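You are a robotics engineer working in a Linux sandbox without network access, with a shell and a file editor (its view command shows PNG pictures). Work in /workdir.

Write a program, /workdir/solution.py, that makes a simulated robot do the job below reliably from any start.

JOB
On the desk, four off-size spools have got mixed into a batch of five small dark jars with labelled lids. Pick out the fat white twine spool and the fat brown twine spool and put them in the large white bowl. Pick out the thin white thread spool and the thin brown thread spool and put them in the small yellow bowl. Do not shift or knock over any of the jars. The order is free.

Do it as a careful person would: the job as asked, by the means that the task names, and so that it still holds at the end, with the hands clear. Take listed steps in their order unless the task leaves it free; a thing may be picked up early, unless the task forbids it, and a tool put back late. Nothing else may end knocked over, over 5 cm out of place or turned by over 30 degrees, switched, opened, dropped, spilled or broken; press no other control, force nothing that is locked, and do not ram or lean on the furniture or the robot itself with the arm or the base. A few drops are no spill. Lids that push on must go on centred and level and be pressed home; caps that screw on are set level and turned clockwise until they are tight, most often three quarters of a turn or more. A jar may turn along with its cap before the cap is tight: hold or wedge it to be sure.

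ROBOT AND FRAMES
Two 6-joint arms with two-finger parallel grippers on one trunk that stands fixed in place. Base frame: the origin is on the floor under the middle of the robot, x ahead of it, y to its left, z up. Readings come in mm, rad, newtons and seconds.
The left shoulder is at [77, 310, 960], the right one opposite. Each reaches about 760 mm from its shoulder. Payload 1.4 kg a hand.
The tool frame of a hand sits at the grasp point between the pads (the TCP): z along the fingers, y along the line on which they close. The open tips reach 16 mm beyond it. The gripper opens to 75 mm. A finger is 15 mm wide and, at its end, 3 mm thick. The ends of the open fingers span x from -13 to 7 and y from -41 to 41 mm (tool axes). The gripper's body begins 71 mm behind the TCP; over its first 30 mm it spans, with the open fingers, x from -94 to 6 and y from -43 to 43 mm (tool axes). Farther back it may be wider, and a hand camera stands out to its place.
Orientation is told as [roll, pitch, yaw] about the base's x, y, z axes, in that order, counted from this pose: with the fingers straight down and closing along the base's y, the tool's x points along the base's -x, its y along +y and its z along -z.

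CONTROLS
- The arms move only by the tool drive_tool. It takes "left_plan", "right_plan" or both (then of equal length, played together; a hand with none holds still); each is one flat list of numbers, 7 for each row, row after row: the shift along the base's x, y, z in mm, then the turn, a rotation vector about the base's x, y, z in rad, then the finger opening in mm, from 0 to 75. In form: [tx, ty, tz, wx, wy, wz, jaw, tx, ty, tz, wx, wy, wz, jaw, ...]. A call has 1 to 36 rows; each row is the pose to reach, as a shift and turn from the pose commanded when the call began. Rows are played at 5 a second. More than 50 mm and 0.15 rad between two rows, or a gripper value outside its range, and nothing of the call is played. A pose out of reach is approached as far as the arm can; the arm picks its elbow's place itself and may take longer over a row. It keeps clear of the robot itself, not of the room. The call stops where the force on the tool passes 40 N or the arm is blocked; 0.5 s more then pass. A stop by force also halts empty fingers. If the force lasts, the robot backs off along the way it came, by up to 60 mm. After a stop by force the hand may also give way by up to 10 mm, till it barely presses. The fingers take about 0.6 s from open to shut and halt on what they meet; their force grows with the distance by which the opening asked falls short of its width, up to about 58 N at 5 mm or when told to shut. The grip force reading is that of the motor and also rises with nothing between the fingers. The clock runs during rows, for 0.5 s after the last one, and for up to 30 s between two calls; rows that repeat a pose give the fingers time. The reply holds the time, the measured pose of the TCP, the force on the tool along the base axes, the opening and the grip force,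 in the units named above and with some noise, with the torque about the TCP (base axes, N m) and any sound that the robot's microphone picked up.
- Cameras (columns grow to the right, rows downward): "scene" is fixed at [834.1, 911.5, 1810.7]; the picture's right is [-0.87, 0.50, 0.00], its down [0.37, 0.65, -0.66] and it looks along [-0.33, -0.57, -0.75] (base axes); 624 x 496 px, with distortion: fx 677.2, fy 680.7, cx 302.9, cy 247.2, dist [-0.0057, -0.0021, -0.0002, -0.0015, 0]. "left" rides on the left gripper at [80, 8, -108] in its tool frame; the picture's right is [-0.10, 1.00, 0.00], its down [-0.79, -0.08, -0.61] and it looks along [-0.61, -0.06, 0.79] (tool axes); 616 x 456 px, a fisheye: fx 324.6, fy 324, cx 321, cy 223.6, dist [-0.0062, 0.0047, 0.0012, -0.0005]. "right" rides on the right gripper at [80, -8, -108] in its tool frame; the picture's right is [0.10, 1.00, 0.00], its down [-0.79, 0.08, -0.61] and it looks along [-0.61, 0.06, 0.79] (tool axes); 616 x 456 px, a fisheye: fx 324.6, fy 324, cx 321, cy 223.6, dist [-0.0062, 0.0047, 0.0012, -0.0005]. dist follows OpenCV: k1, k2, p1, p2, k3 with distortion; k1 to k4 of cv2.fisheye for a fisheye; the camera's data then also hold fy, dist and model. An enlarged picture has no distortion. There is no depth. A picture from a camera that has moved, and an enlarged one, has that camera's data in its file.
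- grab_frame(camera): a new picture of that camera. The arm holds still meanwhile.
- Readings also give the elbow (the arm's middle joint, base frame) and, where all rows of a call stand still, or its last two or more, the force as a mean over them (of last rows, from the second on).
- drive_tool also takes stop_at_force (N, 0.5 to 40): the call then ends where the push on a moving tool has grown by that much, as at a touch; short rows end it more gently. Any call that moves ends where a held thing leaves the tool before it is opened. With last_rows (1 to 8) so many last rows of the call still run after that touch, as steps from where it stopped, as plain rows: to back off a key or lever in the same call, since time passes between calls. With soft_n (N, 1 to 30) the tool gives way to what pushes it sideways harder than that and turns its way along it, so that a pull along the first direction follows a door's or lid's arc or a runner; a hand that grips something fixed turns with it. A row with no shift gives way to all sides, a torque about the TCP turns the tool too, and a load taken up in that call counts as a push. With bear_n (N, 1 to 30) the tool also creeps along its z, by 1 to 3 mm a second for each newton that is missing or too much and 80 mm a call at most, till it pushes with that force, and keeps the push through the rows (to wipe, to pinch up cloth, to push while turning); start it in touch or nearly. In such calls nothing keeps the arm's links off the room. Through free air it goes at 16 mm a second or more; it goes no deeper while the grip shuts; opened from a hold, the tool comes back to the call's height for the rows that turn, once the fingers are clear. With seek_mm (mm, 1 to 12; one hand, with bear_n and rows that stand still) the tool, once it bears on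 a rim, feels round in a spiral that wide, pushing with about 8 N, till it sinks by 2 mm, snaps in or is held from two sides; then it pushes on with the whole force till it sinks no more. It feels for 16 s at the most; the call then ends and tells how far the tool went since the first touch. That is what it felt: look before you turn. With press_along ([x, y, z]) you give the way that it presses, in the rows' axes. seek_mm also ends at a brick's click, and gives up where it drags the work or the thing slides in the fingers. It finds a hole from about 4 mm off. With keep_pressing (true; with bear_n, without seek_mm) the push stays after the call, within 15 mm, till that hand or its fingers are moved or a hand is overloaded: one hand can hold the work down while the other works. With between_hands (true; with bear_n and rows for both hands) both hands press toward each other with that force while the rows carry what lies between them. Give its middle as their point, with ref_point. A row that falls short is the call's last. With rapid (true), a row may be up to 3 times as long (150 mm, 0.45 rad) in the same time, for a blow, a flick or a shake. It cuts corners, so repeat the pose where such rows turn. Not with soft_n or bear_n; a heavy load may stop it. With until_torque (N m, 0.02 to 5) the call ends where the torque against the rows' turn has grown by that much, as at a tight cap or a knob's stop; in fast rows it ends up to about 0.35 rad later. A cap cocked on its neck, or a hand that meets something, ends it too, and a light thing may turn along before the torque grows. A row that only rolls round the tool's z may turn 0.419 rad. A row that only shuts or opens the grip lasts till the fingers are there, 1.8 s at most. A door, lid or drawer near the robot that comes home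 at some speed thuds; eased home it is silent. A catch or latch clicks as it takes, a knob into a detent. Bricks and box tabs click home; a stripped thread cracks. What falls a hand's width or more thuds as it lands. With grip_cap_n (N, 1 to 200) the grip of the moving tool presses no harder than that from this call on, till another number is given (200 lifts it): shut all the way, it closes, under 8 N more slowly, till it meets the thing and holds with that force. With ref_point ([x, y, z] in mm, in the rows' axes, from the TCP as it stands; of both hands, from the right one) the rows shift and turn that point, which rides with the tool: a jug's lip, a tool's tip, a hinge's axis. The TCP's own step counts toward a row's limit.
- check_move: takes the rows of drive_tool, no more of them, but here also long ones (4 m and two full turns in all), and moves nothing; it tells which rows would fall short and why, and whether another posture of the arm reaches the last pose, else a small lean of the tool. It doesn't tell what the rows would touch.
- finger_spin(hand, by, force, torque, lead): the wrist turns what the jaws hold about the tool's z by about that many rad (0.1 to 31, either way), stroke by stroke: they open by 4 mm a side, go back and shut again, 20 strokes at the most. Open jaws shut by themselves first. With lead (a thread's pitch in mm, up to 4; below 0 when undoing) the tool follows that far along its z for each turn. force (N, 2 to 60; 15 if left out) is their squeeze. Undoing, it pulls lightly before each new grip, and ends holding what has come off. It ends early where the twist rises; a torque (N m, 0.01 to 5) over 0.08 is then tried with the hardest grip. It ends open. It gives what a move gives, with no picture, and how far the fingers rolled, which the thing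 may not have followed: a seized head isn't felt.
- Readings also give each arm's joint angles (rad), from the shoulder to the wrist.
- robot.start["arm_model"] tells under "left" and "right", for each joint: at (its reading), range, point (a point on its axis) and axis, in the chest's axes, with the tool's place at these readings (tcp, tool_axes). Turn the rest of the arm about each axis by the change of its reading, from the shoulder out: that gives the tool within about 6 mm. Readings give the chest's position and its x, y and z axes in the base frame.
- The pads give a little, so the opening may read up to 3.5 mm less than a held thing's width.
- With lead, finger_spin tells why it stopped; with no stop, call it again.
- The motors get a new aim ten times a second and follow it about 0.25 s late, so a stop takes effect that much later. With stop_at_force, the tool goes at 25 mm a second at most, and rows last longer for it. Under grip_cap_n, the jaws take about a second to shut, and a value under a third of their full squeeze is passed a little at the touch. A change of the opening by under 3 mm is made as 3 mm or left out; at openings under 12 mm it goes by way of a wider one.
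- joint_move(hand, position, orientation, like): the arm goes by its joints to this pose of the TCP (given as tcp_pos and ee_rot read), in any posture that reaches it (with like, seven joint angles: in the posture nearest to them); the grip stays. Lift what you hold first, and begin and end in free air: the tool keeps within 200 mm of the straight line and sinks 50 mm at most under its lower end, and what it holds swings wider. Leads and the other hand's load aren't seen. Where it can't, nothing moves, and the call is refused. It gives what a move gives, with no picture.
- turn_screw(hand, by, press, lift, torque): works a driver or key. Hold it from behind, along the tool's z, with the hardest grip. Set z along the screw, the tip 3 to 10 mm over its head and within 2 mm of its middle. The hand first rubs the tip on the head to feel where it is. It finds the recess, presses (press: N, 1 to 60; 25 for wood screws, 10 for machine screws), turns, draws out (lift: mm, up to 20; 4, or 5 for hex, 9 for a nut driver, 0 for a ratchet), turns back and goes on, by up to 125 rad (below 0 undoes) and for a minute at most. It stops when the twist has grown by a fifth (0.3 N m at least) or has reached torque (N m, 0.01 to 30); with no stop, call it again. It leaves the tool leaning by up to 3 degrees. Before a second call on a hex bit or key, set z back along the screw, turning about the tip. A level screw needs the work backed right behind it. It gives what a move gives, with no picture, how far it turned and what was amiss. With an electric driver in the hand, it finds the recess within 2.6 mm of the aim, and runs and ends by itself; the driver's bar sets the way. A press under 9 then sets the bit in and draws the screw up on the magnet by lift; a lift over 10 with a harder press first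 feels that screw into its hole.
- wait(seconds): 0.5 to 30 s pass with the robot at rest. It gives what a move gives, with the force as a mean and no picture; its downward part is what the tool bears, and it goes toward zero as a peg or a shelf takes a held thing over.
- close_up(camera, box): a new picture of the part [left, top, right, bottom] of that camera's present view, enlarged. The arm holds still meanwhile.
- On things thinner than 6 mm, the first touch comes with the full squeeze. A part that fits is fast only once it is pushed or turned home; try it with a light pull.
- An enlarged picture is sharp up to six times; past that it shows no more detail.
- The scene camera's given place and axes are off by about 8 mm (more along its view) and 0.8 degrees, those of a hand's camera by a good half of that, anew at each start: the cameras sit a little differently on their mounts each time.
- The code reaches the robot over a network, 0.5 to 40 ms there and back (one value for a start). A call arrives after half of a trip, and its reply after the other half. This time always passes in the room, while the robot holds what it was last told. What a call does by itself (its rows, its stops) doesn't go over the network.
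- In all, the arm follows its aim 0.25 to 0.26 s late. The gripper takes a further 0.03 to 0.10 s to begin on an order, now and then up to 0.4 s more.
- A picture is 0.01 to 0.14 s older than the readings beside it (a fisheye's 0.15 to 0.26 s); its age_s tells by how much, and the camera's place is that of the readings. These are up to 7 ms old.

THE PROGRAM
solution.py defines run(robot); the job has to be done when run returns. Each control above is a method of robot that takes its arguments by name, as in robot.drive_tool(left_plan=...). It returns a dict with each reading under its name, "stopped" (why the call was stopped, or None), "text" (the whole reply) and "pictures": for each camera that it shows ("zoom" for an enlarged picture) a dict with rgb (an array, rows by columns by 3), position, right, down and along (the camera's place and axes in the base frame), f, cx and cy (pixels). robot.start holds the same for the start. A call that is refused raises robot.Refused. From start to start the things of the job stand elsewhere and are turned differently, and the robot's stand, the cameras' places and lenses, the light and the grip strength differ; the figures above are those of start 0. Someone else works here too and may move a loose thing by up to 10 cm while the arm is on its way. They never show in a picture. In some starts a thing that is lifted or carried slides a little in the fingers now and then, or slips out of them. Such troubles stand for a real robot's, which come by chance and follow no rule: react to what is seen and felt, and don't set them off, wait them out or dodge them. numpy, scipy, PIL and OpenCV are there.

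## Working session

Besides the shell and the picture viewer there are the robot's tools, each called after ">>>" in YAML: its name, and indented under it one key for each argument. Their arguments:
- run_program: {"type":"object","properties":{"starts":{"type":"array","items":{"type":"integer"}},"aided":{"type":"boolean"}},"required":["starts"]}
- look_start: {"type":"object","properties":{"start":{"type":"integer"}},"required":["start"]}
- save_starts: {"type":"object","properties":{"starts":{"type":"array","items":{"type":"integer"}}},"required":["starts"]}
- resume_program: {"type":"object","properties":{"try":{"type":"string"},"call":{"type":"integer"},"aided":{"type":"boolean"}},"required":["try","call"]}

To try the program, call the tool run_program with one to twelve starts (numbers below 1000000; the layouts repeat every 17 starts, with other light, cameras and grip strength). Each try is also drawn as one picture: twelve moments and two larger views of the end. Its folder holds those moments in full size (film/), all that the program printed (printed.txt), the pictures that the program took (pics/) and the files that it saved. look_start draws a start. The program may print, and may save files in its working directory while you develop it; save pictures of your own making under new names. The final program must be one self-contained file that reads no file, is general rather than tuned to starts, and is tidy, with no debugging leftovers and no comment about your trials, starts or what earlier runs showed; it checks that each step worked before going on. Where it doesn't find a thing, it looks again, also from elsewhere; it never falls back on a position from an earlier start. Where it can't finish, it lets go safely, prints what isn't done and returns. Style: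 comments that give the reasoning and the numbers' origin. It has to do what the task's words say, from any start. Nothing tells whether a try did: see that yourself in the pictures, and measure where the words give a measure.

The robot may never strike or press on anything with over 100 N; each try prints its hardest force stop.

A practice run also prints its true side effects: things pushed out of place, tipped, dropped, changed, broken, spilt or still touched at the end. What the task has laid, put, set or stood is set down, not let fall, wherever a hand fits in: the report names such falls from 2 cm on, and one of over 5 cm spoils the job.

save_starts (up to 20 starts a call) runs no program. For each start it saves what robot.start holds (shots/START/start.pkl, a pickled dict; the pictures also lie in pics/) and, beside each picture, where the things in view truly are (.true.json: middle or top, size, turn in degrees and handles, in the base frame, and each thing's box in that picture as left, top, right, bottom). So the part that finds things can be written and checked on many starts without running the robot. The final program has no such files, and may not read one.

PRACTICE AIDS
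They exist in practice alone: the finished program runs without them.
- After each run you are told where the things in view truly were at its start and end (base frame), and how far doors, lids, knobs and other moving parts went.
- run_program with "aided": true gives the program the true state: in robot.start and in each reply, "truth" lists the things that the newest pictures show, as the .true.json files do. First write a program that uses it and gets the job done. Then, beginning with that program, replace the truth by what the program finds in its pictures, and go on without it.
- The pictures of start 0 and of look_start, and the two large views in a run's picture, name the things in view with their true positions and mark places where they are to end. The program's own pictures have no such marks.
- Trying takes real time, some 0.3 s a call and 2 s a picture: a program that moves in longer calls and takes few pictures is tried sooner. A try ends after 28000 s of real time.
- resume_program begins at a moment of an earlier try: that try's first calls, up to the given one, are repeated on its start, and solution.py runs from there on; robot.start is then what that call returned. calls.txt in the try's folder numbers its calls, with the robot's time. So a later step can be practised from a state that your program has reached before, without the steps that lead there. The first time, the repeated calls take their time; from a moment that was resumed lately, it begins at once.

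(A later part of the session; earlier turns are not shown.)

>>> run_program:
  starts: [201,203,205,206,207,208]
  aided: true

```text
start 201: the program ran to its end; ended at 602 s after 226 calls; force stops 0; side effects: none; picture: runs/016_start201/film.png
truly, at the start (base frame, mm): twine spool middle [551.0, 60.0, 822.0], turned 0.0 degrees; bowl middle [517.0, 313.0, 786.0], turned 178.0 degrees; twine spool middle [586.0, -18.0, 822.0], turned -28.0 degrees; thread spool middle [576.0, -144.0, 817.0], turned 10.0 degrees; glazed bowl middle [510.0, -306.0, 786.0], turned -176.0 degrees; thread spool middle [608.0, -86.0, 817.0], turned 97.0 degrees; sequin jar middle [673.0, -22.0, 816.0], turned 116.0 degrees; sequin jar middle [710.0, -120.0, 816.0], turned 0.0 degrees; pocket folder middle [680.0, -50.0, 776.0], turned -91.0 degrees
truly, at the end (base frame, mm): twine spool middle [540.0, 315.0, 798.0], turned 27.0 degrees; bowl middle [517.0, 313.0, 786.0], turned 178.0 degrees; twine spool middle [482.0, 311.0, 794.0], turned -92.0 degrees; thread spool middle [526.0, -307.0, 793.0], turned -8.0 degrees; glazed bowl middle [510.0, -306.0, 786.0], turned -177.0 degrees; thread spool middle [496.0, -300.0, 793.0], turned 66.0 degrees; sequin jar middle [673.0, -22.0, 816.0], turned 116.0 degrees; floor lamp power button middle [614.0, -560.0, 985.0], slid to -0.0 (shut 0.0, open 2.0); floor lamp neck middle [598.0, -551.0, 1210.0], turned to -0.0 degrees (shut -100.0, open 0.0)
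truly, parts that move: floor lamp power button slides from 0 (shut) to 2 (open) mm: -0 at the start, -0 to -0 on the way, -0 at the end; floor lamp neck turns from -100 (shut) to 0 (open) degrees: -0 at the start, -0 to -0 on the way, -0 at the end
INJECT {2: (3, 0.678522296284209), 5: (2, 0.4534677484794595)}
RELAY None
Looking again, as the brown twine spool or a neighbour has been moved.
DROP brown twine spool [489.9, 207.3, 896.4]
Looking again, as the brown twine spool has slipped out of the fingers.
Looking again, as the brown twine spool has slipped out of the fingers.
Done: all four spools have been seen in their bowls.
calls 226 looks 97 real 1841s cpu 349s {'drive_tool': 1214, 'grab_frame': 84, 'close_up': 162}

start 203: the program ran to its end; ended at 425 s after 165 calls; force stops 0; side effects: twine was dropped, not set down; thread was dropped, not set down; twine spool was let fall 8 cm into its place; thread spool was let fall 10 cm into its place; picture: runs/016_start203/film.png
truly, at the start (base frame, mm): twine spool middle [501.0, 60.0, 822.0], turned 0.0 degrees; bowl middle [557.0, 266.0, 786.0], turned -64.0 degrees; twine spool middle [519.0, -22.0, 822.0], turned 17.0 degrees; thread spool middle [516.0, -95.0, 817.0], turned -14.0 degrees; glazed bowl middle [543.0, -301.0, 786.0], turned 33.0 degrees; thread spool middle [598.0, -123.0, 817.0], turned 1.0 degrees; sequin jar middle [592.0, 1.0, 816.0], turned -60.0 degrees; sequin jar middle [660.0, -120.0, 816.0], turned 0.0 degrees; pocket folder middle [630.0, -50.0, 776.0], turned -91.0 degrees; pocket folder middle [635.0, -25.0, 788.0], turned -83.0 degrees; pocket folder middle [640.0, -35.0, 782.0], turned -87.0 degrees; pocket folder middle [640.0, -55.0, 770.0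], turned -85.0 degrees; sequin jar middle [610.0, 65.0, 816.0], turned 0.0 degrees; pocket folder middle [645.0, -65.0, 764.0], turned -93.0 degrees
truly, at the end (base frame, mm): twine spool middle [484.0, 128.0, 782.0], turned 7.0 degrees; bowl middle [557.0, 266.0, 786.0], turned -64.0 degrees; twine spool middle [579.0, 267.0, 798.0], turned 49.0 degrees; thread spool middle [569.0, -303.0, 796.0], turned 0.0 degrees; glazed bowl middle [543.0, -301.0, 786.0], turned 34.0 degrees; thread spool middle [536.0, -299.0, 780.0], turned 161.0 degrees; sequin jar middle [592.0, 1.0, 816.0], turned -60.0 degrees; floor lamp power button middle [564.0, -560.0, 985.0], slid to -0.0 (shut 0.0, open 2.0); floor lamp neck middle [548.0, -551.0, 1210.0], turned to -0.0 degrees (shut -100.0, open 0.0)
truly, parts that move: floor lamp power button slides from 0 (shut) to 2 (open) mm: -0 at the start, -0 to -0 on the way, -0 at the end; floor lamp neck turns from -100 (shut) to 0 (open) degrees: -0 at the start, -0 to -0 on the way, -0 at the end
INJECT {1: (1, 0.8432335886188118), 4: (3, 0.39681534052394185)}
RELAY None
DROP white twine spool [493.2, 58.5, 860.2]
Looking again, as the white twine spool has slipped out of the fingers.
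Looking again, as there is no way to grip the white twine spool.
DROP white thread spool [514.6, -274.7, 876.5]
Looking again, as the white thread spool has slipped out of the fingers.
Looking again, as there is no way to grip the white twine spool.
Looking again, as there is no way to grip the white twine spool.
Looking again, as there is no way to grip the white twine spool.
Looking again, as there is no way to grip the white twine spool.
Not done: the white twine spool is not in the white bowl.
calls 165 looks 64 real 1215s cpu 193s {'drive_tool': 776, 'grab_frame': 59, 'close_up': 153}

start 205: the program ran to its end; ended at 464 s after 194 calls; force stops 0; side effects: none; picture: runs/016_start205/film.png
truly, at the start (base frame, mm): twine spool middle [501.0, 60.0, 822.0], turned 0.0 degrees; bowl middle [516.0, 282.0, 786.0], turned -169.0 degrees; twine spool middle [510.0, -15.0, 822.0], turned 0.0 degrees; thread spool middle [600.0, -88.0, 817.0], turned -82.0 degrees; glazed bowl middle [571.0, -270.0, 786.0], turned -87.0 degrees; thread spool middle [550.0, -75.0, 817.0], turned -179.0 degrees; sequin jar middle [619.0, -8.0, 816.0], turned -131.0 degrees; sequin jar middle [660.0, -120.0, 816.0], turned 0.0 degrees; pocket folder middle [630.0, -50.0, 776.0], turned -91.0 degrees; pocket folder middle [635.0, -25.0, 788.0], turned -83.0 degrees; pocket folder middle [640.0, -35.0, 782.0], turned -87.0 degrees; pocket folder middle [640.0, -55.0, 770.0], turned -85.0 degrees; sequin jar middle [610.0, 65.0, 816.0], turned 0.0 degrees; pocket folder middle [645.0, -65.0, 764.0], turned -93.0 degrees; bead jar middle [690.0, -30.0, 816.0], turned 0.0 degrees
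truly, at the end (base frame, mm): twine spool middle [537.0, 281.0, 798.0], turned 39.0 degrees; bowl middle [516.0, 282.0, 786.0], turned -169.0 degrees; twine spool middle [487.0, 291.0, 801.0], turned 26.0 degrees; thread spool middle [560.0, -262.0, 793.0], turned -124.0 degrees; glazed bowl middle [571.0, -270.0, 786.0], turned -87.0 degrees; thread spool middle [584.0, -277.0, 793.0], turned 172.0 degrees; sequin jar middle [619.0, -8.0, 816.0], turned -131.0 degrees; floor lamp power button middle [564.0, -560.0, 985.0], slid to -0.0 (shut 0.0, open 2.0); floor lamp neck middle [548.0, -551.0, 1210.0], turned to -0.0 degrees (shut -100.0, open 0.0)
truly, parts that move: floor lamp power button slides from 0 (shut) to 2 (open) mm: -0 at the start, -0 to -0 on the way, -0 at the end; floor lamp neck turns from -100 (shut) to 0 (open) degrees: -0 at the start, -0 to -0 on the way, -0 at the end
INJECT {2: (2, 0.7850916656279213), 5: (2, 0.5428550463759136)}
RELAY brown twine spool
DROP brown twine spool [513.9, 2.3, 864.0]
DROP brown thread spool [567.0, -118.9, 879.9]
Looking again, as the brown thread spool has slipped out of the fingers.
Done: all four spools have been seen in their bowls.
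calls 194 looks 73 real 1388s cpu 245s {'drive_tool': 984, 'grab_frame': 80, 'close_up': 48}

start 206: the program ran to its end; ended at 633 s after 241 calls; force stops 0; side effects: none; picture: runs/016_start206/film.png
truly, at the start (base frame, mm): twine spool middle [501.0, 10.0, 822.0], turned 0.0 degrees; bowl middle [476.0, 253.0, 786.0], turned 88.0 degrees; twine spool middle [522.0, -66.0, 822.0], turned -85.0 degrees; thread spool middle [590.0, -158.0, 817.0], turned 143.0 degrees; glazed bowl middle [540.0, -321.0, 786.0], turned 4.0 degrees; thread spool middle [523.0, -123.0, 817.0], turned 148.0 degrees; sequin jar middle [611.0, -52.0, 816.0], turned -121.0 degrees; sequin jar middle [610.0, 15.0, 816.0], turned 0.0 degrees; pocket folder middle [630.0, -100.0, 776.0], turned -91.0 degrees; pocket folder middle [635.0, -75.0, 788.0], turned -83.0 degrees; sequin jar middle [660.0, -170.0, 816.0], turned 0.0 degrees; pocket folder middle [640.0, -85.0, 782.0], turned -87.0 degrees; pocket folder middle [640.0, -105.0, 770.0], turned -85.0 degrees; pocket folder middle [645.0, -115.0, 764.0], turned -93.0 degrees; bead jar middle [690.0, -80.0, 816.0], turned 0.0 degrees
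truly, at the end (base frame, mm): twine spool middle [486.0, 252.0, 789.0], turned 173.0 degrees; bowl middle [476.0, 253.0, 786.0], turned 88.0 degrees; twine spool middle [436.0, 256.0, 802.0], turned -39.0 degrees; thread spool middle [551.0, -321.0, 793.0], turned 128.0 degrees; glazed bowl middle [540.0, -321.0, 786.0], turned 4.0 degrees; thread spool middle [526.0, -327.0, 793.0], turned 135.0 degrees; sequin jar middle [611.0, -52.0, 816.0], turned -121.0 degrees; floor lamp power button middle [564.0, -610.0, 985.0], slid to -0.0 (shut 0.0, open 2.0); floor lamp neck middle [548.0, -601.0, 1210.0], turned to -0.0 degrees (shut -100.0, open 0.0)
truly, parts that move: floor lamp power button slides from 0 (shut) to 2 (open) mm: -0 at the start, -0 to -0 on the way, -0 at the end; floor lamp neck turns from -100 (shut) to 0 (open) degrees: -0 at the start, -0 to -0 on the way, -0 at the end
INJECT {1: (2, 0.4899625843079711), 5: (2, 0.5072844836771649)}
RELAY white thread spool
DROP white twine spool [514.0, 125.2, 874.7]
Looking again, as the white twine spool has slipped out of the fingers.
DROP brown thread spool [576.0, -181.8, 867.6]
Looking again, as the brown thread spool has slipped out of the fingers.
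Done: all four spools have been seen in their bowls.
calls 241 looks 100 real 1934s cpu 371s {'drive_tool': 1225, 'grab_frame': 88, 'close_up': 215}

start 207: the program ran to its end; ended at 383 s after 156 calls; force stops 0; side effects: none; picture: runs/016_start207/film.png
truly, at the start (base frame, mm): twine spool middle [501.0, 10.0, 822.0], turned 0.0 degrees; bowl middle [542.0, 254.0, 786.0], turned -119.0 degrees; twine spool middle [502.0, -56.0, 822.0], turned 14.0 degrees; thread spool middle [511.0, -125.0, 817.0], turned 16.0 degrees; glazed bowl middle [530.0, -328.0, 786.0], turned 108.0 degrees; thread spool middle [585.0, -156.0, 817.0], turned 131.0 degrees; sequin jar middle [749.0, -53.0, 816.0], turned 5.0 degrees; sequin jar middle [610.0, 15.0, 816.0], turned 0.0 degrees; pocket folder middle [630.0, -100.0, 776.0], turned -91.0 degrees; sequin jar middle [660.0, -170.0, 816.0], turned 0.0 degrees; pocket folder middle [635.0, -75.0, 788.0], turned -83.0 degrees; pocket folder middle [640.0, -85.0, 782.0], turned -87.0 degrees; pocket folder middle [640.0, -105.0, 770.0], turned -85.0 degrees; pocket folder middle [645.0, -115.0, 764.0], turned -93.0 degrees; bead jar middle [690.0, -80.0, 816.0], turned 0.0 degrees
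truly, at the end (base frame, mm): twine spool middle [564.0, 256.0, 798.0], turned 61.0 degrees; bowl middle [542.0, 254.0, 786.0], turned -119.0 degrees; twine spool middle [514.0, 236.0, 801.0], turned 57.0 degrees; thread spool middle [539.0, -330.0, 793.0], turned -7.0 degrees; glazed bowl middle [530.0, -327.0, 786.0], turned 109.0 degrees; thread spool middle [515.0, -320.0, 793.0], turned 82.0 degrees; sequin jar middle [749.0, -53.0, 816.0], turned 5.0 degrees; floor lamp power button middle [564.0, -610.0, 985.0], slid to -0.0 (shut 0.0, open 2.0); floor lamp neck middle [548.0, -601.0, 1210.0], turned to -0.0 degrees (shut -100.0, open 0.0)
truly, parts that move: floor lamp power button slides from 0 (shut) to 2 (open) mm: -0 at the start, -0 to -0 on the way, -0 at the end; floor lamp neck turns from -100 (shut) to 0 (open) degrees: -0 at the start, -0 to -0 on the way, -0 at the end
INJECT {2: (1, 0.4790376192604026), 5: (3, 0.5020211931602272)}
RELAY None
DROP brown twine spool [500.1, -32.7, 843.0]
Looking again, as the white thread spool is not to be seen where it was let go.
Done: all four spools have been seen in their bowls.
calls 156 looks 58 real 1195s cpu 214s {'drive_tool': 856, 'grab_frame': 65, 'close_up': 28}

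start 208: the program ran to its end; ended at 297 s after 141 calls; force stops 0; side effects: thread was dropped, not set down; thread spool was let fall 9 cm into its place; picture: runs/016_start208/film.png
truly, at the start (base frame, mm): twine spool middle [551.0, 60.0, 822.0], turned 0.0 degrees; bowl middle [543.0, 350.0, 786.0], turned -81.0 degrees; twine spool middle [570.0, -39.0, 822.0], turned -130.0 degrees; thread spool middle [558.0, -102.0, 817.0], turned 5.0 degrees; glazed bowl middle [552.0, -281.0, 786.0], turned -100.0 degrees; thread spool middle [633.0, -124.0, 817.0], turned -82.0 degrees; sequin jar middle [645.0, -58.0, 816.0], turned 107.0 degrees; sequin jar middle [710.0, -120.0, 816.0], turned 0.0 degrees
truly, at the end (base frame, mm): twine spool middle [559.0, 354.0, 798.0], turned 31.0 degrees; bowl middle [543.0, 350.0, 786.0], turned -81.0 degrees; twine spool middle [510.0, 338.0, 802.0], turned -74.0 degrees; thread spool middle [566.0, -290.0, 793.0], turned -4.0 degrees; glazed bowl middle [552.0, -281.0, 786.0], turned -100.0 degrees; thread spool middle [550.0, -269.0, 782.0], turned -69.0 degrees; sequin jar middle [645.0, -58.0, 816.0], turned 107.0 degrees; floor lamp neck middle [598.0, -551.0, 1210.0], turned to -0.0 degrees (shut -100.0, open 0.0)
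truly, parts that move: floor lamp power button slides from 0 (shut) to 2 (open) mm: -0 at the start, -0 to -0 on the way, -0 at the end; floor lamp neck turns from -100 (shut) to 0 (open) degrees: -0 at the start, -0 to -0 on the way, -0 at the end
INJECT {1: (1, 0.6941660515029464), 4: (3, 0.7638788335701869)}
RELAY None
DROP white twine spool [552.8, 61.8, 851.8]
DROP white thread spool [534.3, -282.7, 877.8]
Looking again, as the white thread spool has slipped out of the fingers.
Done: all four spools have been seen in their bowls.
calls 141 looks 49 real 864s cpu 137s {'drive_tool': 618, 'grab_frame': 56, 'close_up': 30}
```

```bash
cd /workdir; wc -l p1.py p2.py; ls runs | tail -20
```

```text
  467 p1.py
  857 p2.py
 1324 total
011_start14
011_start15
011_start16
012_start15
013_start15
014_start114
014_start115
014_start117
015_start201
015_start202
015_start203
015_start204
015_start205
015_start206
016_start201
016_start203
016_start205
016_start206
016_start207
016_start208
```

```bash
cd /workdir; cat p1.py
```

```text
"""Sort four spools out of a batch of jars: the twine into the white bowl, the thread into the yellow.

All things of the job are round and of known size, so their outlines are fitted to the pictures.
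The scene camera gives a first map of the desk. The joint readings are too rough to work between
the jars (some mm and up to 6 degrees off), so before every close move the hand's camera is fitted
to that map too. That tells where the fingers truly are, and whether a thing has been moved.

Lengths are in mm and angles in rad, in the base frame unless said otherwise.
"""
import copy
from collections import namedtuple

import cv2
import numpy as np
from scipy.spatial.transform import Rotation

UP = np.array([0., 0., 1.])
DESK_Z = 760.                          # the desk's top
FOLDER_Z = 791.                        # the top of the blue folder on which the batch stands
RIM_Z = 812.                           # the rims of the bowls
FOLDER_SIZE = np.array([310., 235.])
AREA = (360., -540., 860., 540.)       # x0, y0, x1, y1: the part of the desk that the arms can serve


def unit(v):
    return v / np.maximum(np.linalg.norm(v, axis=-1, keepdims=True), 1e-9)


def dot(a, b):
    return (a * b).sum(-1)


def turn(rotation_vector):
    return Rotation.from_rotvec(rotation_vector).as_matrix()


def turn_between(axes_from, axes_to):
    return Rotation.from_matrix(axes_to @ np.swapaxes(axes_from, -1, -2)).as_rotvec()


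def heading(yaw):
    return np.stack([np.cos(yaw), np.sin(yaw), 0 * yaw], -1)


def grid(area, step):
    x, y = np.meshgrid(np.arange(area[0], area[2], step), np.arange(area[1], area[3], step), indexing='ij')
    return np.stack([x, y], -1)


def square(centre, half):
    return centre[0] - half, centre[1] - half, centre[0] + half, centre[1] + half


# ---------------------------------------------------------------------------------------------
# What the things look like

# Boxes in (L, a, b) of CIE Lab, with a and b in percent of L + 16 so that shade hardly changes them.
# A white wall gets a wider box than a white face that looks up, as it takes on the tint of the desk or the folder.
COLOURS = {
    'white': ((18, -5, -8), (101, 6, 14)),
    'white wall': ((18, -6, -34), (101, 18, 30)),
    'black': ((0, -10, -55), (20, 25, 25)),
    'tan': ((7, -9, 18), (101, 16, 48)),
    'brown': ((6, 7, 0), (82, 34, 52)),
    'dark brown': ((2, 12, 5), (58, 40, 65)),
    'yellow': ((13, -18, 44), (101, 38, 95)),
}
YELLOW_CAST = np.array([0, 10, 45])    # in the yellow bowl a wall's a and b may be higher by this much
LIGHT, DARK, EITHER = 1, -1, 0         # how the inner side of an edge compares with the outer

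# A thing in plain sight scores 0.45 to 0.8, a chance likeness under 0.4 and an empty place under 0.2.
SURE, FAIR = .38, .24

Edges = namedtuple('Edges', 'place along out shade shown')


def colour_match(lab, name, cast):
    """1 inside the colour's box, fading out over about 5 units."""
    low, high = COLOURS[name]
    c = np.concatenate([lab[..., :1], 100 * lab[..., 1:] / (lab[..., :1] + 16)], -1)
    return np.exp(-((c - np.clip(c, low, np.add(high, cast))) ** 2).sum(-1) / 5 ** 2)


class Shape:
    """A solid of revolution, with sizes measured in enlarged pictures.

    profile: (radius, height) corners from the middle of the foot, outward and up, to the middle of the top.
    lines:   {corner: shade} for circles that show as an edge wherever they face the camera.
    rims:    {corner: shade} for circles that show only as part of the silhouette.
    walls:   {corner: shade} for the silhouette of the wall that rises from that corner.
    patches: (colour, corner, fraction of the way to the next corner) where the colour is tested.
    hollow:  a bowl's inside, as (radius, height) corners.
    """

    def __init__(self, profile, lines, rims, walls, patches, hollow=None):
        self.profile = np.array(profile, float)
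        self.lines, self.rims, self.walls, self.patches = lines, rims, walls, patches
        self.hollow = None if hollow is None else np.array(hollow, float)
        self.radius, self.height = self.profile.max(0)
        self.slopes = unit(np.diff(self.profile, axis=0))
        self.spacing = np.sqrt(self.radius)     # between edge points: 20 to 60 of them round a thing

    def _frame(self, middle, axis, eye):
        """For n poses: a function that places (radius, height, angle from the eye's side), and the eye's (r, h).

        A spool's ends are alike, so the one that is nearer to the eye is taken as its top.
        """
        axis = np.where(dot(eye - middle, axis)[:, None] < 0, -axis, axis)
        foot = middle - axis * self.height / 2
        eye_h = dot(eye - foot, axis)[:, None]
        flat = eye - foot - eye_h * axis
        near = unit(flat)
        side = np.cross(axis, near)

        def put(r, h, angle):
            out = np.cos(angle)[..., None] * near[:, None] + np.sin(angle)[..., None] * side[:, None]
            return foot[:, None] + np.asarray(h)[..., None] * axis[:, None] + np.asarray(r)[..., None] * out, out
        return put, np.linalg.norm(flat, axis=1)[:, None] + 1e-6, eye_h

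    def _facing(self, face, r, h, angle, eye_r, eye_h):
        """The cosine between a face's normal and the way to the eye."""
        dr, dh = self.slopes[face]
        return (dh * (eye_r * np.cos(angle) - r) - dr * (eye_h - h)) / np.hypot(eye_r, eye_h - h)

    def edges(self, middle, axis, eye):
        """The m edge points of each of n poses, as seen from the eye; every field is (n, m) or (n, m, 3)."""
        put, eye_r, eye_h = self._frame(middle, axis, eye)
        parts = []
        for corner, shade in {**self.lines, **self.rims}.items():
            r, h = self.profile[corner]
            angle = np.linspace(0, 2 * np.pi, int(2 * np.pi * r / self.spacing), endpoint=False)
            below, above = (self._facing(face, r, h, angle, eye_r, eye_h) > 0 for face in (corner - 1, corner))
            place, out = put(r, h, angle)
            (dr, dh), (next_dr, next_dh) = self.slopes[corner - 1:corner + 1]
            shown = (below != above) & (dr * next_dh > dh * next_dr)    # a hollow corner makes no silhouette
            if corner in self.lines:
                shown |= below & (self._facing(corner, r, h, angle, eye_r, eye_h) > .1)
            parts.append((place, np.cross(axis[:, None], out), out, np.full(shown.shape, shade), shown))
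        for corner, shade in self.walls.items():
            (r, h0), (_, h1) = self.profile[corner:corner + 2]
            h = np.arange(h0 + self.spacing / 2, h1, self.spacing)
            angle = np.arccos(np.minimum(r / eye_r, 1)) * np.repeat([-1, 1], len(h))
            place, out = put(r, np.tile(h, 2), angle)
            parts.append((place, axis[:, None] + 0 * out, out, np.full(angle.shape, shade), abs(angle) > .3))
        return Edges(*(np.concatenate(field, 1) for field in zip(*parts)))

    def colour_points(self, middle, axis, eye):
        """For each patch: its colour, its points (n, 5, 3) and which of them face the eye."""
        put, eye_r, eye_h = self._frame(middle, axis, eye)
        for colour, corner, fraction in self.patches:
            r, h = self.profile[corner] + fraction * (self.profile[corner + 1] - self.profile[corner])
            angle = np.linspace(-1, 1, 5) * (.7 if self.slopes[corner, 1] else 2.5)
            yield colour, put(r, h, angle)[0], self._facing(corner, r, h, angle, eye_r, eye_h) > .25


def thread_spool(colour):
    """Thread between two white flanges."""
    return Shape([(0, 0), (13.3, 0), (13.3, 3), (11.8, 3), (11.8, 49), (13.3, 49), (13.3, 52), (0, 52)],
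                 {6: EITHER}, {1: LIGHT, 5: EITHER}, {3: EITHER}, [('white', 6, .5), (colour, 3, .35), (colour, 3, .7)])


def twine_spool(top, wall):
    """A ball of twine with round shoulders; its tan core stands out by 4 mm at both ends."""
    return Shape([(0, 0), (11.3, 0), (11.3, 4), (21.2, 4), (24.5, 8.5), (24.5, 53.5), (21.2, 58), (11.3, 58),
                  (11.3, 62), (0, 62)], {7: EITHER, 8: EITHER}, dict.fromkeys((3, 4, 5, 6), EITHER), {4: EITHER},
                 [('tan', 8, .5), (top, 6, .3), (wall, 4, .35), (wall, 4, .7)])


def bowl(radius, height, colour, hollow):
    """To the cameras a bowl is its rim and the colour within it."""
    return Shape([(0, 0), (.5 * radius, 0), (.85 * radius, .45 * height), (radius, height), (0, height)],
                 {3: EITHER}, {}, {}, [(colour, 3, .15), (colour, 3, .3)], hollow)


SHAPES = {
    # A jar is told by its black lid and the white middle of its label.
    'jar': Shape([(0, 0), (19, 0), (19, 39), (20.5, 39), (20.5, 51), (13.4, 51), (0, 51)],
                 {5: LIGHT}, {4: DARK}, {3: DARK}, [('white', 5, .35), ('black', 3, .5)]),
    'white thread spool': thread_spool('white wall'),
    'brown thread spool': thread_spool('dark brown'),
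    'white twine spool': twine_spool('white', 'white wall'),
    'brown twine spool': twine_spool('brown', 'brown'),
    'white bowl': bowl(94, 52, 'white wall', [(0, 6), (38, 6), (62, 13), (79, 27), (90, 52)]),
    'yellow bowl': bowl(59.7, 51, 'yellow', [(0, 6), (24, 6), (39, 13), (50, 27), (56, 51)]),
}


class Thing:
    def __init__(self, name, middle, axis=UP):
        self.name, self.shape = name, SHAPES[name]
        self.middle, self.axis = np.array(middle, float), np.array(axis, float)
        self.slack = np.zeros(6)        # how far it may be shifted and turned from this pose (one sigma)
        self.score = 0.                 # how well it matched the last picture
        self.in_sight = 0.              # the share of its outline that this could show
        self.seen = False               # whether any picture has shown it there

    @property
    def is_bowl(self):
        return self.shape.hollow is not None

    @property
    def upright(self):
        return self.axis[2] > .8

    def stands_on(self, *levels):
        return self.upright and any(abs(self.middle[2] - self.shape.height / 2 - level) < .5 for level in levels)

    def encloses(self, places):
        """In plan, whether these places lie well within its rim."""
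        return np.linalg.norm((places - self.middle)[..., :2], axis=-1) < self.shape.radius - 8

    def edges(self, eye):
        return Edges(*(field[0] for field in self.shape.edges(self.middle[None], self.axis[None], eye)))

    def rings(self, profile=None):
        """The corners of its profile (or of another) swept round its axis: (corners, 20, 3)."""
        u = unit(np.cross(self.axis, UP if abs(self.axis[2]) < .9 else [1., 0., 0.]))
        angle = np.linspace(0, 2 * np.pi, 20, endpoint=False)[:, None]
        out = np.cos(angle) * u + np.sin(angle) * np.cross(self.axis, u)
        r, h = np.transpose(self.shape.profile if profile is None else profile)[..., None, None]
        return self.middle + (h - self.shape.height / 2) * self.axis + r * out

    def hull(self):
        """Points on the cylinder that encloses it."""
        return self.rings([(self.shape.radius, h) for h in np.linspace(0, self.shape.height, 5)]).reshape(-1, 3)

    def span(self, way):
        """Its width along these directions."""
        cosine = np.minimum(abs(way @ self.axis), 1)
        return self.shape.height * cosine + 2 * self.shape.radius * np.sqrt(1 - cosine ** 2)

    def top_at(self, xy):
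        """The height of its upper surface over these places, 0 beside it."""
        shape, d = self.shape, xy - self.middle[:2]
        if self.upright:
            r = np.linalg.norm(d, axis=-1)
            h = np.interp(r, *shape.hollow.T) if self.is_bowl else shape.height
            lean = (1 - self.axis[2] ** 2) ** .5 * shape.height / 2
            return np.where(r < shape.radius + lean, self.middle[2] - shape.height / 2 + h, 0)
        way = unit(self.axis[:2])
        along, across = d @ way, d @ [-way[1], way[0]]
        bulge = np.sqrt(np.maximum(shape.radius ** 2 - across ** 2, 0))
        return np.where((abs(along) < shape.height / 2) & (bulge > 0), self.middle[2] + along * self.axis[2] + bulge, 0)


# ---------------------------------------------------------------------------------------------
# Fitting outlines to pictures

def sample(image, uv, border=cv2.BORDER_REPLICATE, blend=cv2.INTER_LINEAR):
    """The image's values at any array of pixel places (folded into rows, as cv2.remap limits their length)."""
    flat = uv.reshape(-1, 2).astype(np.float32)
    folded = np.resize(flat, (len(flat) // 1024 + 1, 1024, 2))
    values = cv2.remap(image, folded, None, blend, borderMode=border)
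    return values.reshape(-1, *image.shape[2:])[:len(flat)].reshape(uv.shape[:-1] + image.shape[2:])


class View:
    """A picture and its camera, whose pose (eye, axes) can be corrected by fitting."""

    def __init__(self, picture):
        self.eye = np.array(picture['position'], float)
        self.axes = Rotation.from_matrix(np.array([picture[k] for k in ('right', 'down', 'along')]).T).as_matrix()
        self.f = np.array([picture['f'], picture.get('fy', picture['f'])])
        self.centre = np.array([picture['cx'], picture['cy']])
        self.fisheye = picture['dist'] if picture.get('model') == 'fisheye' else None
        smooth = cv2.GaussianBlur(picture['rgb'].astype(np.float32) / 255, (0, 0), .7)
        self.lab = cv2.cvtColor(smooth, cv2.COLOR_RGB2Lab)
        self.blind = np.zeros(self.lab.shape[:2], np.uint8)     # 1 where the robot is in the way
        self._fields = {}

    def lens(self, c):
        if self.fisheye is None:
            return self.centre + self.f * c[..., :2] / np.maximum(c[..., 2:], 1)
        r = np.hypot(c[..., 0], c[..., 1]) + 1e-9
        angle = np.arctan2(r, c[..., 2])
        bent = angle * np.polyval([*self.fisheye[::-1], 1], angle ** 2)
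        return self.centre + self.f * c[..., :2] * (bent / r)[..., None]

    def project(self, points):
        return self.lens((points - self.eye) @ self.axes)

    def move(self, change, pivot):
        """Shift the camera by change[:3] and turn it by change[3:] about the pivot."""
        self.eye = pivot + turn(change[3:]) @ (self.eye - pivot) + change[:3]
        self.axes = turn(change[3:]) @ self.axes

    def paint(self, image, points, value):
        corners = np.clip(self.project(points.reshape(-1, 3)), -3000, 3000).round().astype(np.int32)
        cv2.fillConvexPoly(image, cv2.convexHull(corners), value)

    def range_to(self, middle):
        """Of two things on a desk, the one that is nearer in plan hides the other."""
        return np.linalg.norm((middle - self.eye)[..., :2], axis=-1) + 1

    def cover(self, things):
        """For each pixel the range of the nearest of these things; 0 for the robot and the picture's margin."""
        cover = np.where(self.blind, 0, 1e4).astype(np.float32)
        for thing in things:
            layer, distance = np.full_like(cover, 1e4), float(self.range_to(thing.middle))
            self.paint(layer, thing.rings(), max(distance - thing.is_bowl * thing.shape.radius, 1))
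            if thing.is_bowl:                   # through its mouth one sees as far as its far wall
                self.paint(layer, thing.rings()[-2], distance + .7 * thing.shape.radius)
            cover = np.minimum(cover, layer)
        return cv2.erode(cover, np.ones((5, 5)), borderValue=0)

    def sees(self, cover, uv, middle, shape):
        own = self.range_to(middle) - (shape.hollow is not None) * shape.radius
        return sample(cover, uv, cv2.BORDER_CONSTANT) > np.maximum(own[..., None] - .5, .5)

    def edge_pixels(self, edges):
        """Where edge points lie in the picture, and their outward normals there."""
        uv = self.project(edges.place)
        along = unit(self.project(edges.place + edges.along) - uv)
        normal = np.stack([along[..., 1], -along[..., 0]], -1)
        return uv, normal * np.sign(dot(normal, self.project(edges.place + edges.out) - uv))[..., None]

    def edge_support(self, uv, normal, shade, blur):
        """Near 1 on an edge that runs and is shaded as expected, however faint; near 0 elsewhere.

        A blur of some pixels lets an edge be felt from that far off.
        """
        if not self._fields:
            gx, gy = (cv2.Sobel(self.lab, cv2.CV_32F, dx, 1 - dx, scale=1 / 8) for dx in (1, 0))
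            xx, yy, xy = dot(gx, gx), dot(gy, gy), dot(gx, gy)
            total = xx + yy + 1.5 ** 2          # slopes under 1.5 Lab units a pixel are grain
            crest = np.sqrt((xx + yy) / (cv2.dilate(xx + yy, np.ones((5, 5))) + 1e-3))
            self._fields[0] = crest[..., None] * np.dstack(
                [(xx - yy) / total, 2 * xy / total, gx[..., 0] / np.sqrt(total), gy[..., 0] / np.sqrt(total)])
        if blur not in self._fields:
            self._fields[blur] = cv2.GaussianBlur(self._fields[0], (0, 0), blur)
        field, nx, ny = sample(self._fields[blur], uv), normal[..., 0], normal[..., 1]
        runs = field[..., 0] * (nx * nx - ny * ny) + field[..., 1] * 2 * nx * ny
        return np.where(shade == EITHER, runs, (runs - shade * dot(field[..., 2:], normal)) / 2)

    def nearest_edges(self, uv, normal, shade, reach):
        """How many pixels along each normal the nearest fitting edge lies, and a weight for its strength."""
        offsets = np.arange(-reach - 1.5, reach + 1.6, .5)
        line = sample(self.lab, uv[:, None] + offsets[:, None] * normal[:, None])
        slope = (line[:, 4:] - line[:, :-4]) / 2
        strength = np.linalg.norm(slope, axis=2) * (slope[..., 0] * shade[:, None] <= 0)
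        before, here, after, offsets = strength[:, :-2], strength[:, 1:-1], strength[:, 2:], offsets[3:-3]
        merit = (here >= before) * (here > after) * here / (here + 4) * np.exp(-2 * (offsets / reach) ** 2)
        best = np.arange(len(uv)), merit.argmax(1)
        between = .25 * (after - before)[best] / np.maximum((2 * here - before - after)[best], 1e-3)
        weight = (merit[best] > 0) * here[best] ** 2 / (here[best] ** 2 + 2 ** 2)
        return offsets[best[1]] + np.clip(between, -.5, .5), weight

    def seen_edges(self, things, others=()):
        """The edge points of the things that nothing hides, and the index of each point's thing."""
        cover, parts = self.cover([*things, *others]), []
        for thing in things:
            edges = thing.edges(self.eye)
            seen = edges.shown & self.sees(cover, self.project(edges.place), thing.middle, thing.shape)
            parts.append([field[seen] for field in edges])
        owner = np.repeat(np.arange(len(things)), [len(part[0]) for part in parts])
        return Edges(*(np.concatenate(field) for field in zip(*parts))), owner

    def colour_score(self, shape, middle, axis, cover, others):
        """How well n poses of a shape match in colour; a hidden patch counts as a fair match."""
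        score = np.ones(len(middle))
        cast = sum(bowl.encloses(middle)[:, None, None] * YELLOW_CAST for bowl in others if bowl.name == 'yellow bowl')
        for colour, points, facing in shape.colour_points(middle, axis, self.eye):
            uv = self.project(points)
            seen = facing & self.sees(cover, uv, middle, shape)
            lab = sample(self.lab, uv)
            match = colour_match(lab, 'white wall' if colour == 'white' else colour, cast)
            if colour == 'white':
                match = np.where(axis[:, 2:] > .8, colour_match(lab, colour, 0), match)
            score *= ((seen * match).sum(1) + .45) / (seen.sum(1) + .5)
        return score

    def edge_score(self, shape, middle, axis, cover, blur=0):
        """How well n poses of a shape match in outline, and the share of each outline that is in sight."""
        edges = shape.edges(middle, axis, self.eye)
        uv, normal = self.edge_pixels(edges)
        seen = edges.shown & self.sees(cover, uv, middle, shape)
        support = self.edge_support(uv, normal, edges.shade, blur)
        count, whole = seen.sum(1), edges.shown.sum(1)
        return (seen * support).sum(1) / (.55 * count + .45 * whole + 1), count / np.maximum(whole, 1)

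    def judge(self, thing, others, cover=None):
        """Give the thing its score where it is thought to be."""
        pose = thing.shape, thing.middle[None], thing.axis[None], self.cover(others) if cover is None else cover
        outline, in_sight = self.edge_score(*pose)
        thing.score, thing.in_sight = outline[0] * np.sqrt(self.colour_score(*pose, others)[0]), in_sight[0]
        thing.seen |= thing.score > FAIR

    def align(self, edges, pivot, spread):
        """Search the camera's pose, about `spread` round the present one, by breeding the best guesses."""
        rng = np.random.default_rng(0)
        normal = self.edge_pixels(edges)[1]
        pool = rng.normal(size=(3000, 6)) * spread
        for blur in (6, 4, 4, 2.5, 2.5, 1.5, 1.5):
            local = ((edges.place - pivot - pool[:, None, :3]) @ turn(pool[:, 3:]) + pivot - self.eye) @ self.axes
            uv = self.lens(local)
            free = sample(1 - self.blind, uv, cv2.BORDER_CONSTANT)
            score = (self.edge_support(uv, normal, edges.shade, blur) * free).sum(1)
            best = pool[np.argsort(-score * np.exp(-.01 * ((pool / spread) ** 2).sum(1)))[:60]]
            a, b, c = rng.integers(len(best), size=(3, 700))
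            stir = rng.normal(size=(700, 6)) * spread * blur / 100
            pool = np.vstack([best, best[a // 2] + (best[b] - best[c]) / 2 + stir])
        self.move(best[0], pivot)

    def refine(self, edges_now, things, prior, pivot):
        """Move the camera and the things until the outlines lie on the picture's edges.

        This is a Kalman update, repeated while the search for edges narrows. The unknowns are a shift and a
        turn of the camera and then of each thing; prior is their covariance, and the new one is returned.
        """
        total, identity = np.zeros(len(prior)), np.eye(len(prior))
        for reach in (5, 4, 3, 3, 2, 2):
            edges, owner = edges_now()
            uv, normal = self.edge_pixels(edges)
            miss, weight = self.nearest_edges(uv, normal, edges.shade, reach)
            pull = np.stack([dot(self.project(edges.place + step) - uv, normal) for step in np.eye(3)], 1)
            slopes = np.hstack([-pull, -np.cross(edges.place - pivot, pull)] + [
                np.hstack([pull, np.cross(edges.place - thing.middle, pull)]) * (owner == i)[:, None]
                for i, thing in enumerate(things)])
            change = 0 * total
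            for _ in range(3):
                # Stray edges count less (Cauchy); 2 px a point allows for errors that neighbours share.
                trust = weight / (1 + ((miss - slopes @ change) / (.35 * reach)) ** 2) / 2 ** 2
                information = slopes.T @ (trust[:, None] * slopes)
                posterior = np.linalg.solve(identity + prior @ information, prior)
                change = posterior @ (slopes.T @ (trust * miss) + information @ total) - total
            total += change
            self.move(change[:6], pivot)
            for thing, part in zip(things, change[6:].reshape(-1, 6)):
                thing.middle, thing.axis = thing.middle + part[:3], turn(part[3:]) @ thing.axis
        return (posterior + posterior.T) / 2

    def find(self, name, middle, axis, others, slack_of):
        """The best match for a thing among the given poses, or None.

        The likeliest are refined before they are compared: four, or ten where lying poses are among them.
        In doubt, as one picture hardly tells height from distance, a thing is taken to stand, and on the folder.
        """
        shape, cover = SHAPES[name], self.cover(others)
        for other in others:        # a top that has been matched to another can't be this one's too
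            if other.score > FAIR and not other.is_bowl:
                self.paint(cover, other.rings([(other.shape.profile[-2, 0] + 2, other.shape.height)]), 0)
        # Under 0.85 px a mm a spool can't be told from a jar's label; only a bowl may be partly out of view.
        scale = self.f[0] / np.linalg.norm(middle - self.eye, axis=1)
        uv, rim = self.project(middle), 20 if shape.hollow is None else 150
        inside = ((uv > -rim) & (uv < np.add(self.blind.shape[::-1], rim))).all(1)
        tried = np.flatnonzero(inside & ((scale > .85) | (shape.hollow is not None)))
        score = np.zeros(len(middle) + 1)
        for batch in np.split(tried, range(3000, len(tried), 3000)):
            colour = self.colour_score(shape, middle[batch], axis[batch], cover, others)
            batch, colour = batch[colour > .15], colour[colour > .15]
            if len(batch):
                blur = np.clip(round(1.5 * np.median(scale[tried])), 1, 4)      # half the step between poses
                score[batch] = self.edge_score(shape, middle[batch], axis[batch], cover, blur)[0] * np.sqrt(colour)
        found = []
        while len(found) < (4 if (axis[:, 2] == 1).all() else 10) and score.max() > .03:
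            thing = Thing(name, middle[score.argmax()], axis[score.argmax()])
            score[:-1][np.linalg.norm(middle - thing.middle, axis=1) < 10] = 0
            # Rings on a lid or a flange lie only 3 mm apart, so a finer search has to pick the right one.
            near = thing.middle + np.insert(grid(square((0, 0), 5.5), 1).reshape(-1, 2), 2, 0, 1)
            thing.middle = near[self.edge_score(shape, near, thing.axis + 0 * near, cover, .8)[0].argmax()]
            thing.slack = slack_of(thing)
            prior = np.diag(np.r_[np.zeros(6), thing.slack] ** 2)
            self.refine(lambda: self.seen_edges([thing], others), [thing], prior, self.eye)
            self.judge(thing, others, cover)
            found.append(thing)
        return max(found, default=None, key=lambda match: match.score + (match.score > SURE) * (
            .06 * match.upright + .25 * match.stands_on(FOLDER_Z)))
```

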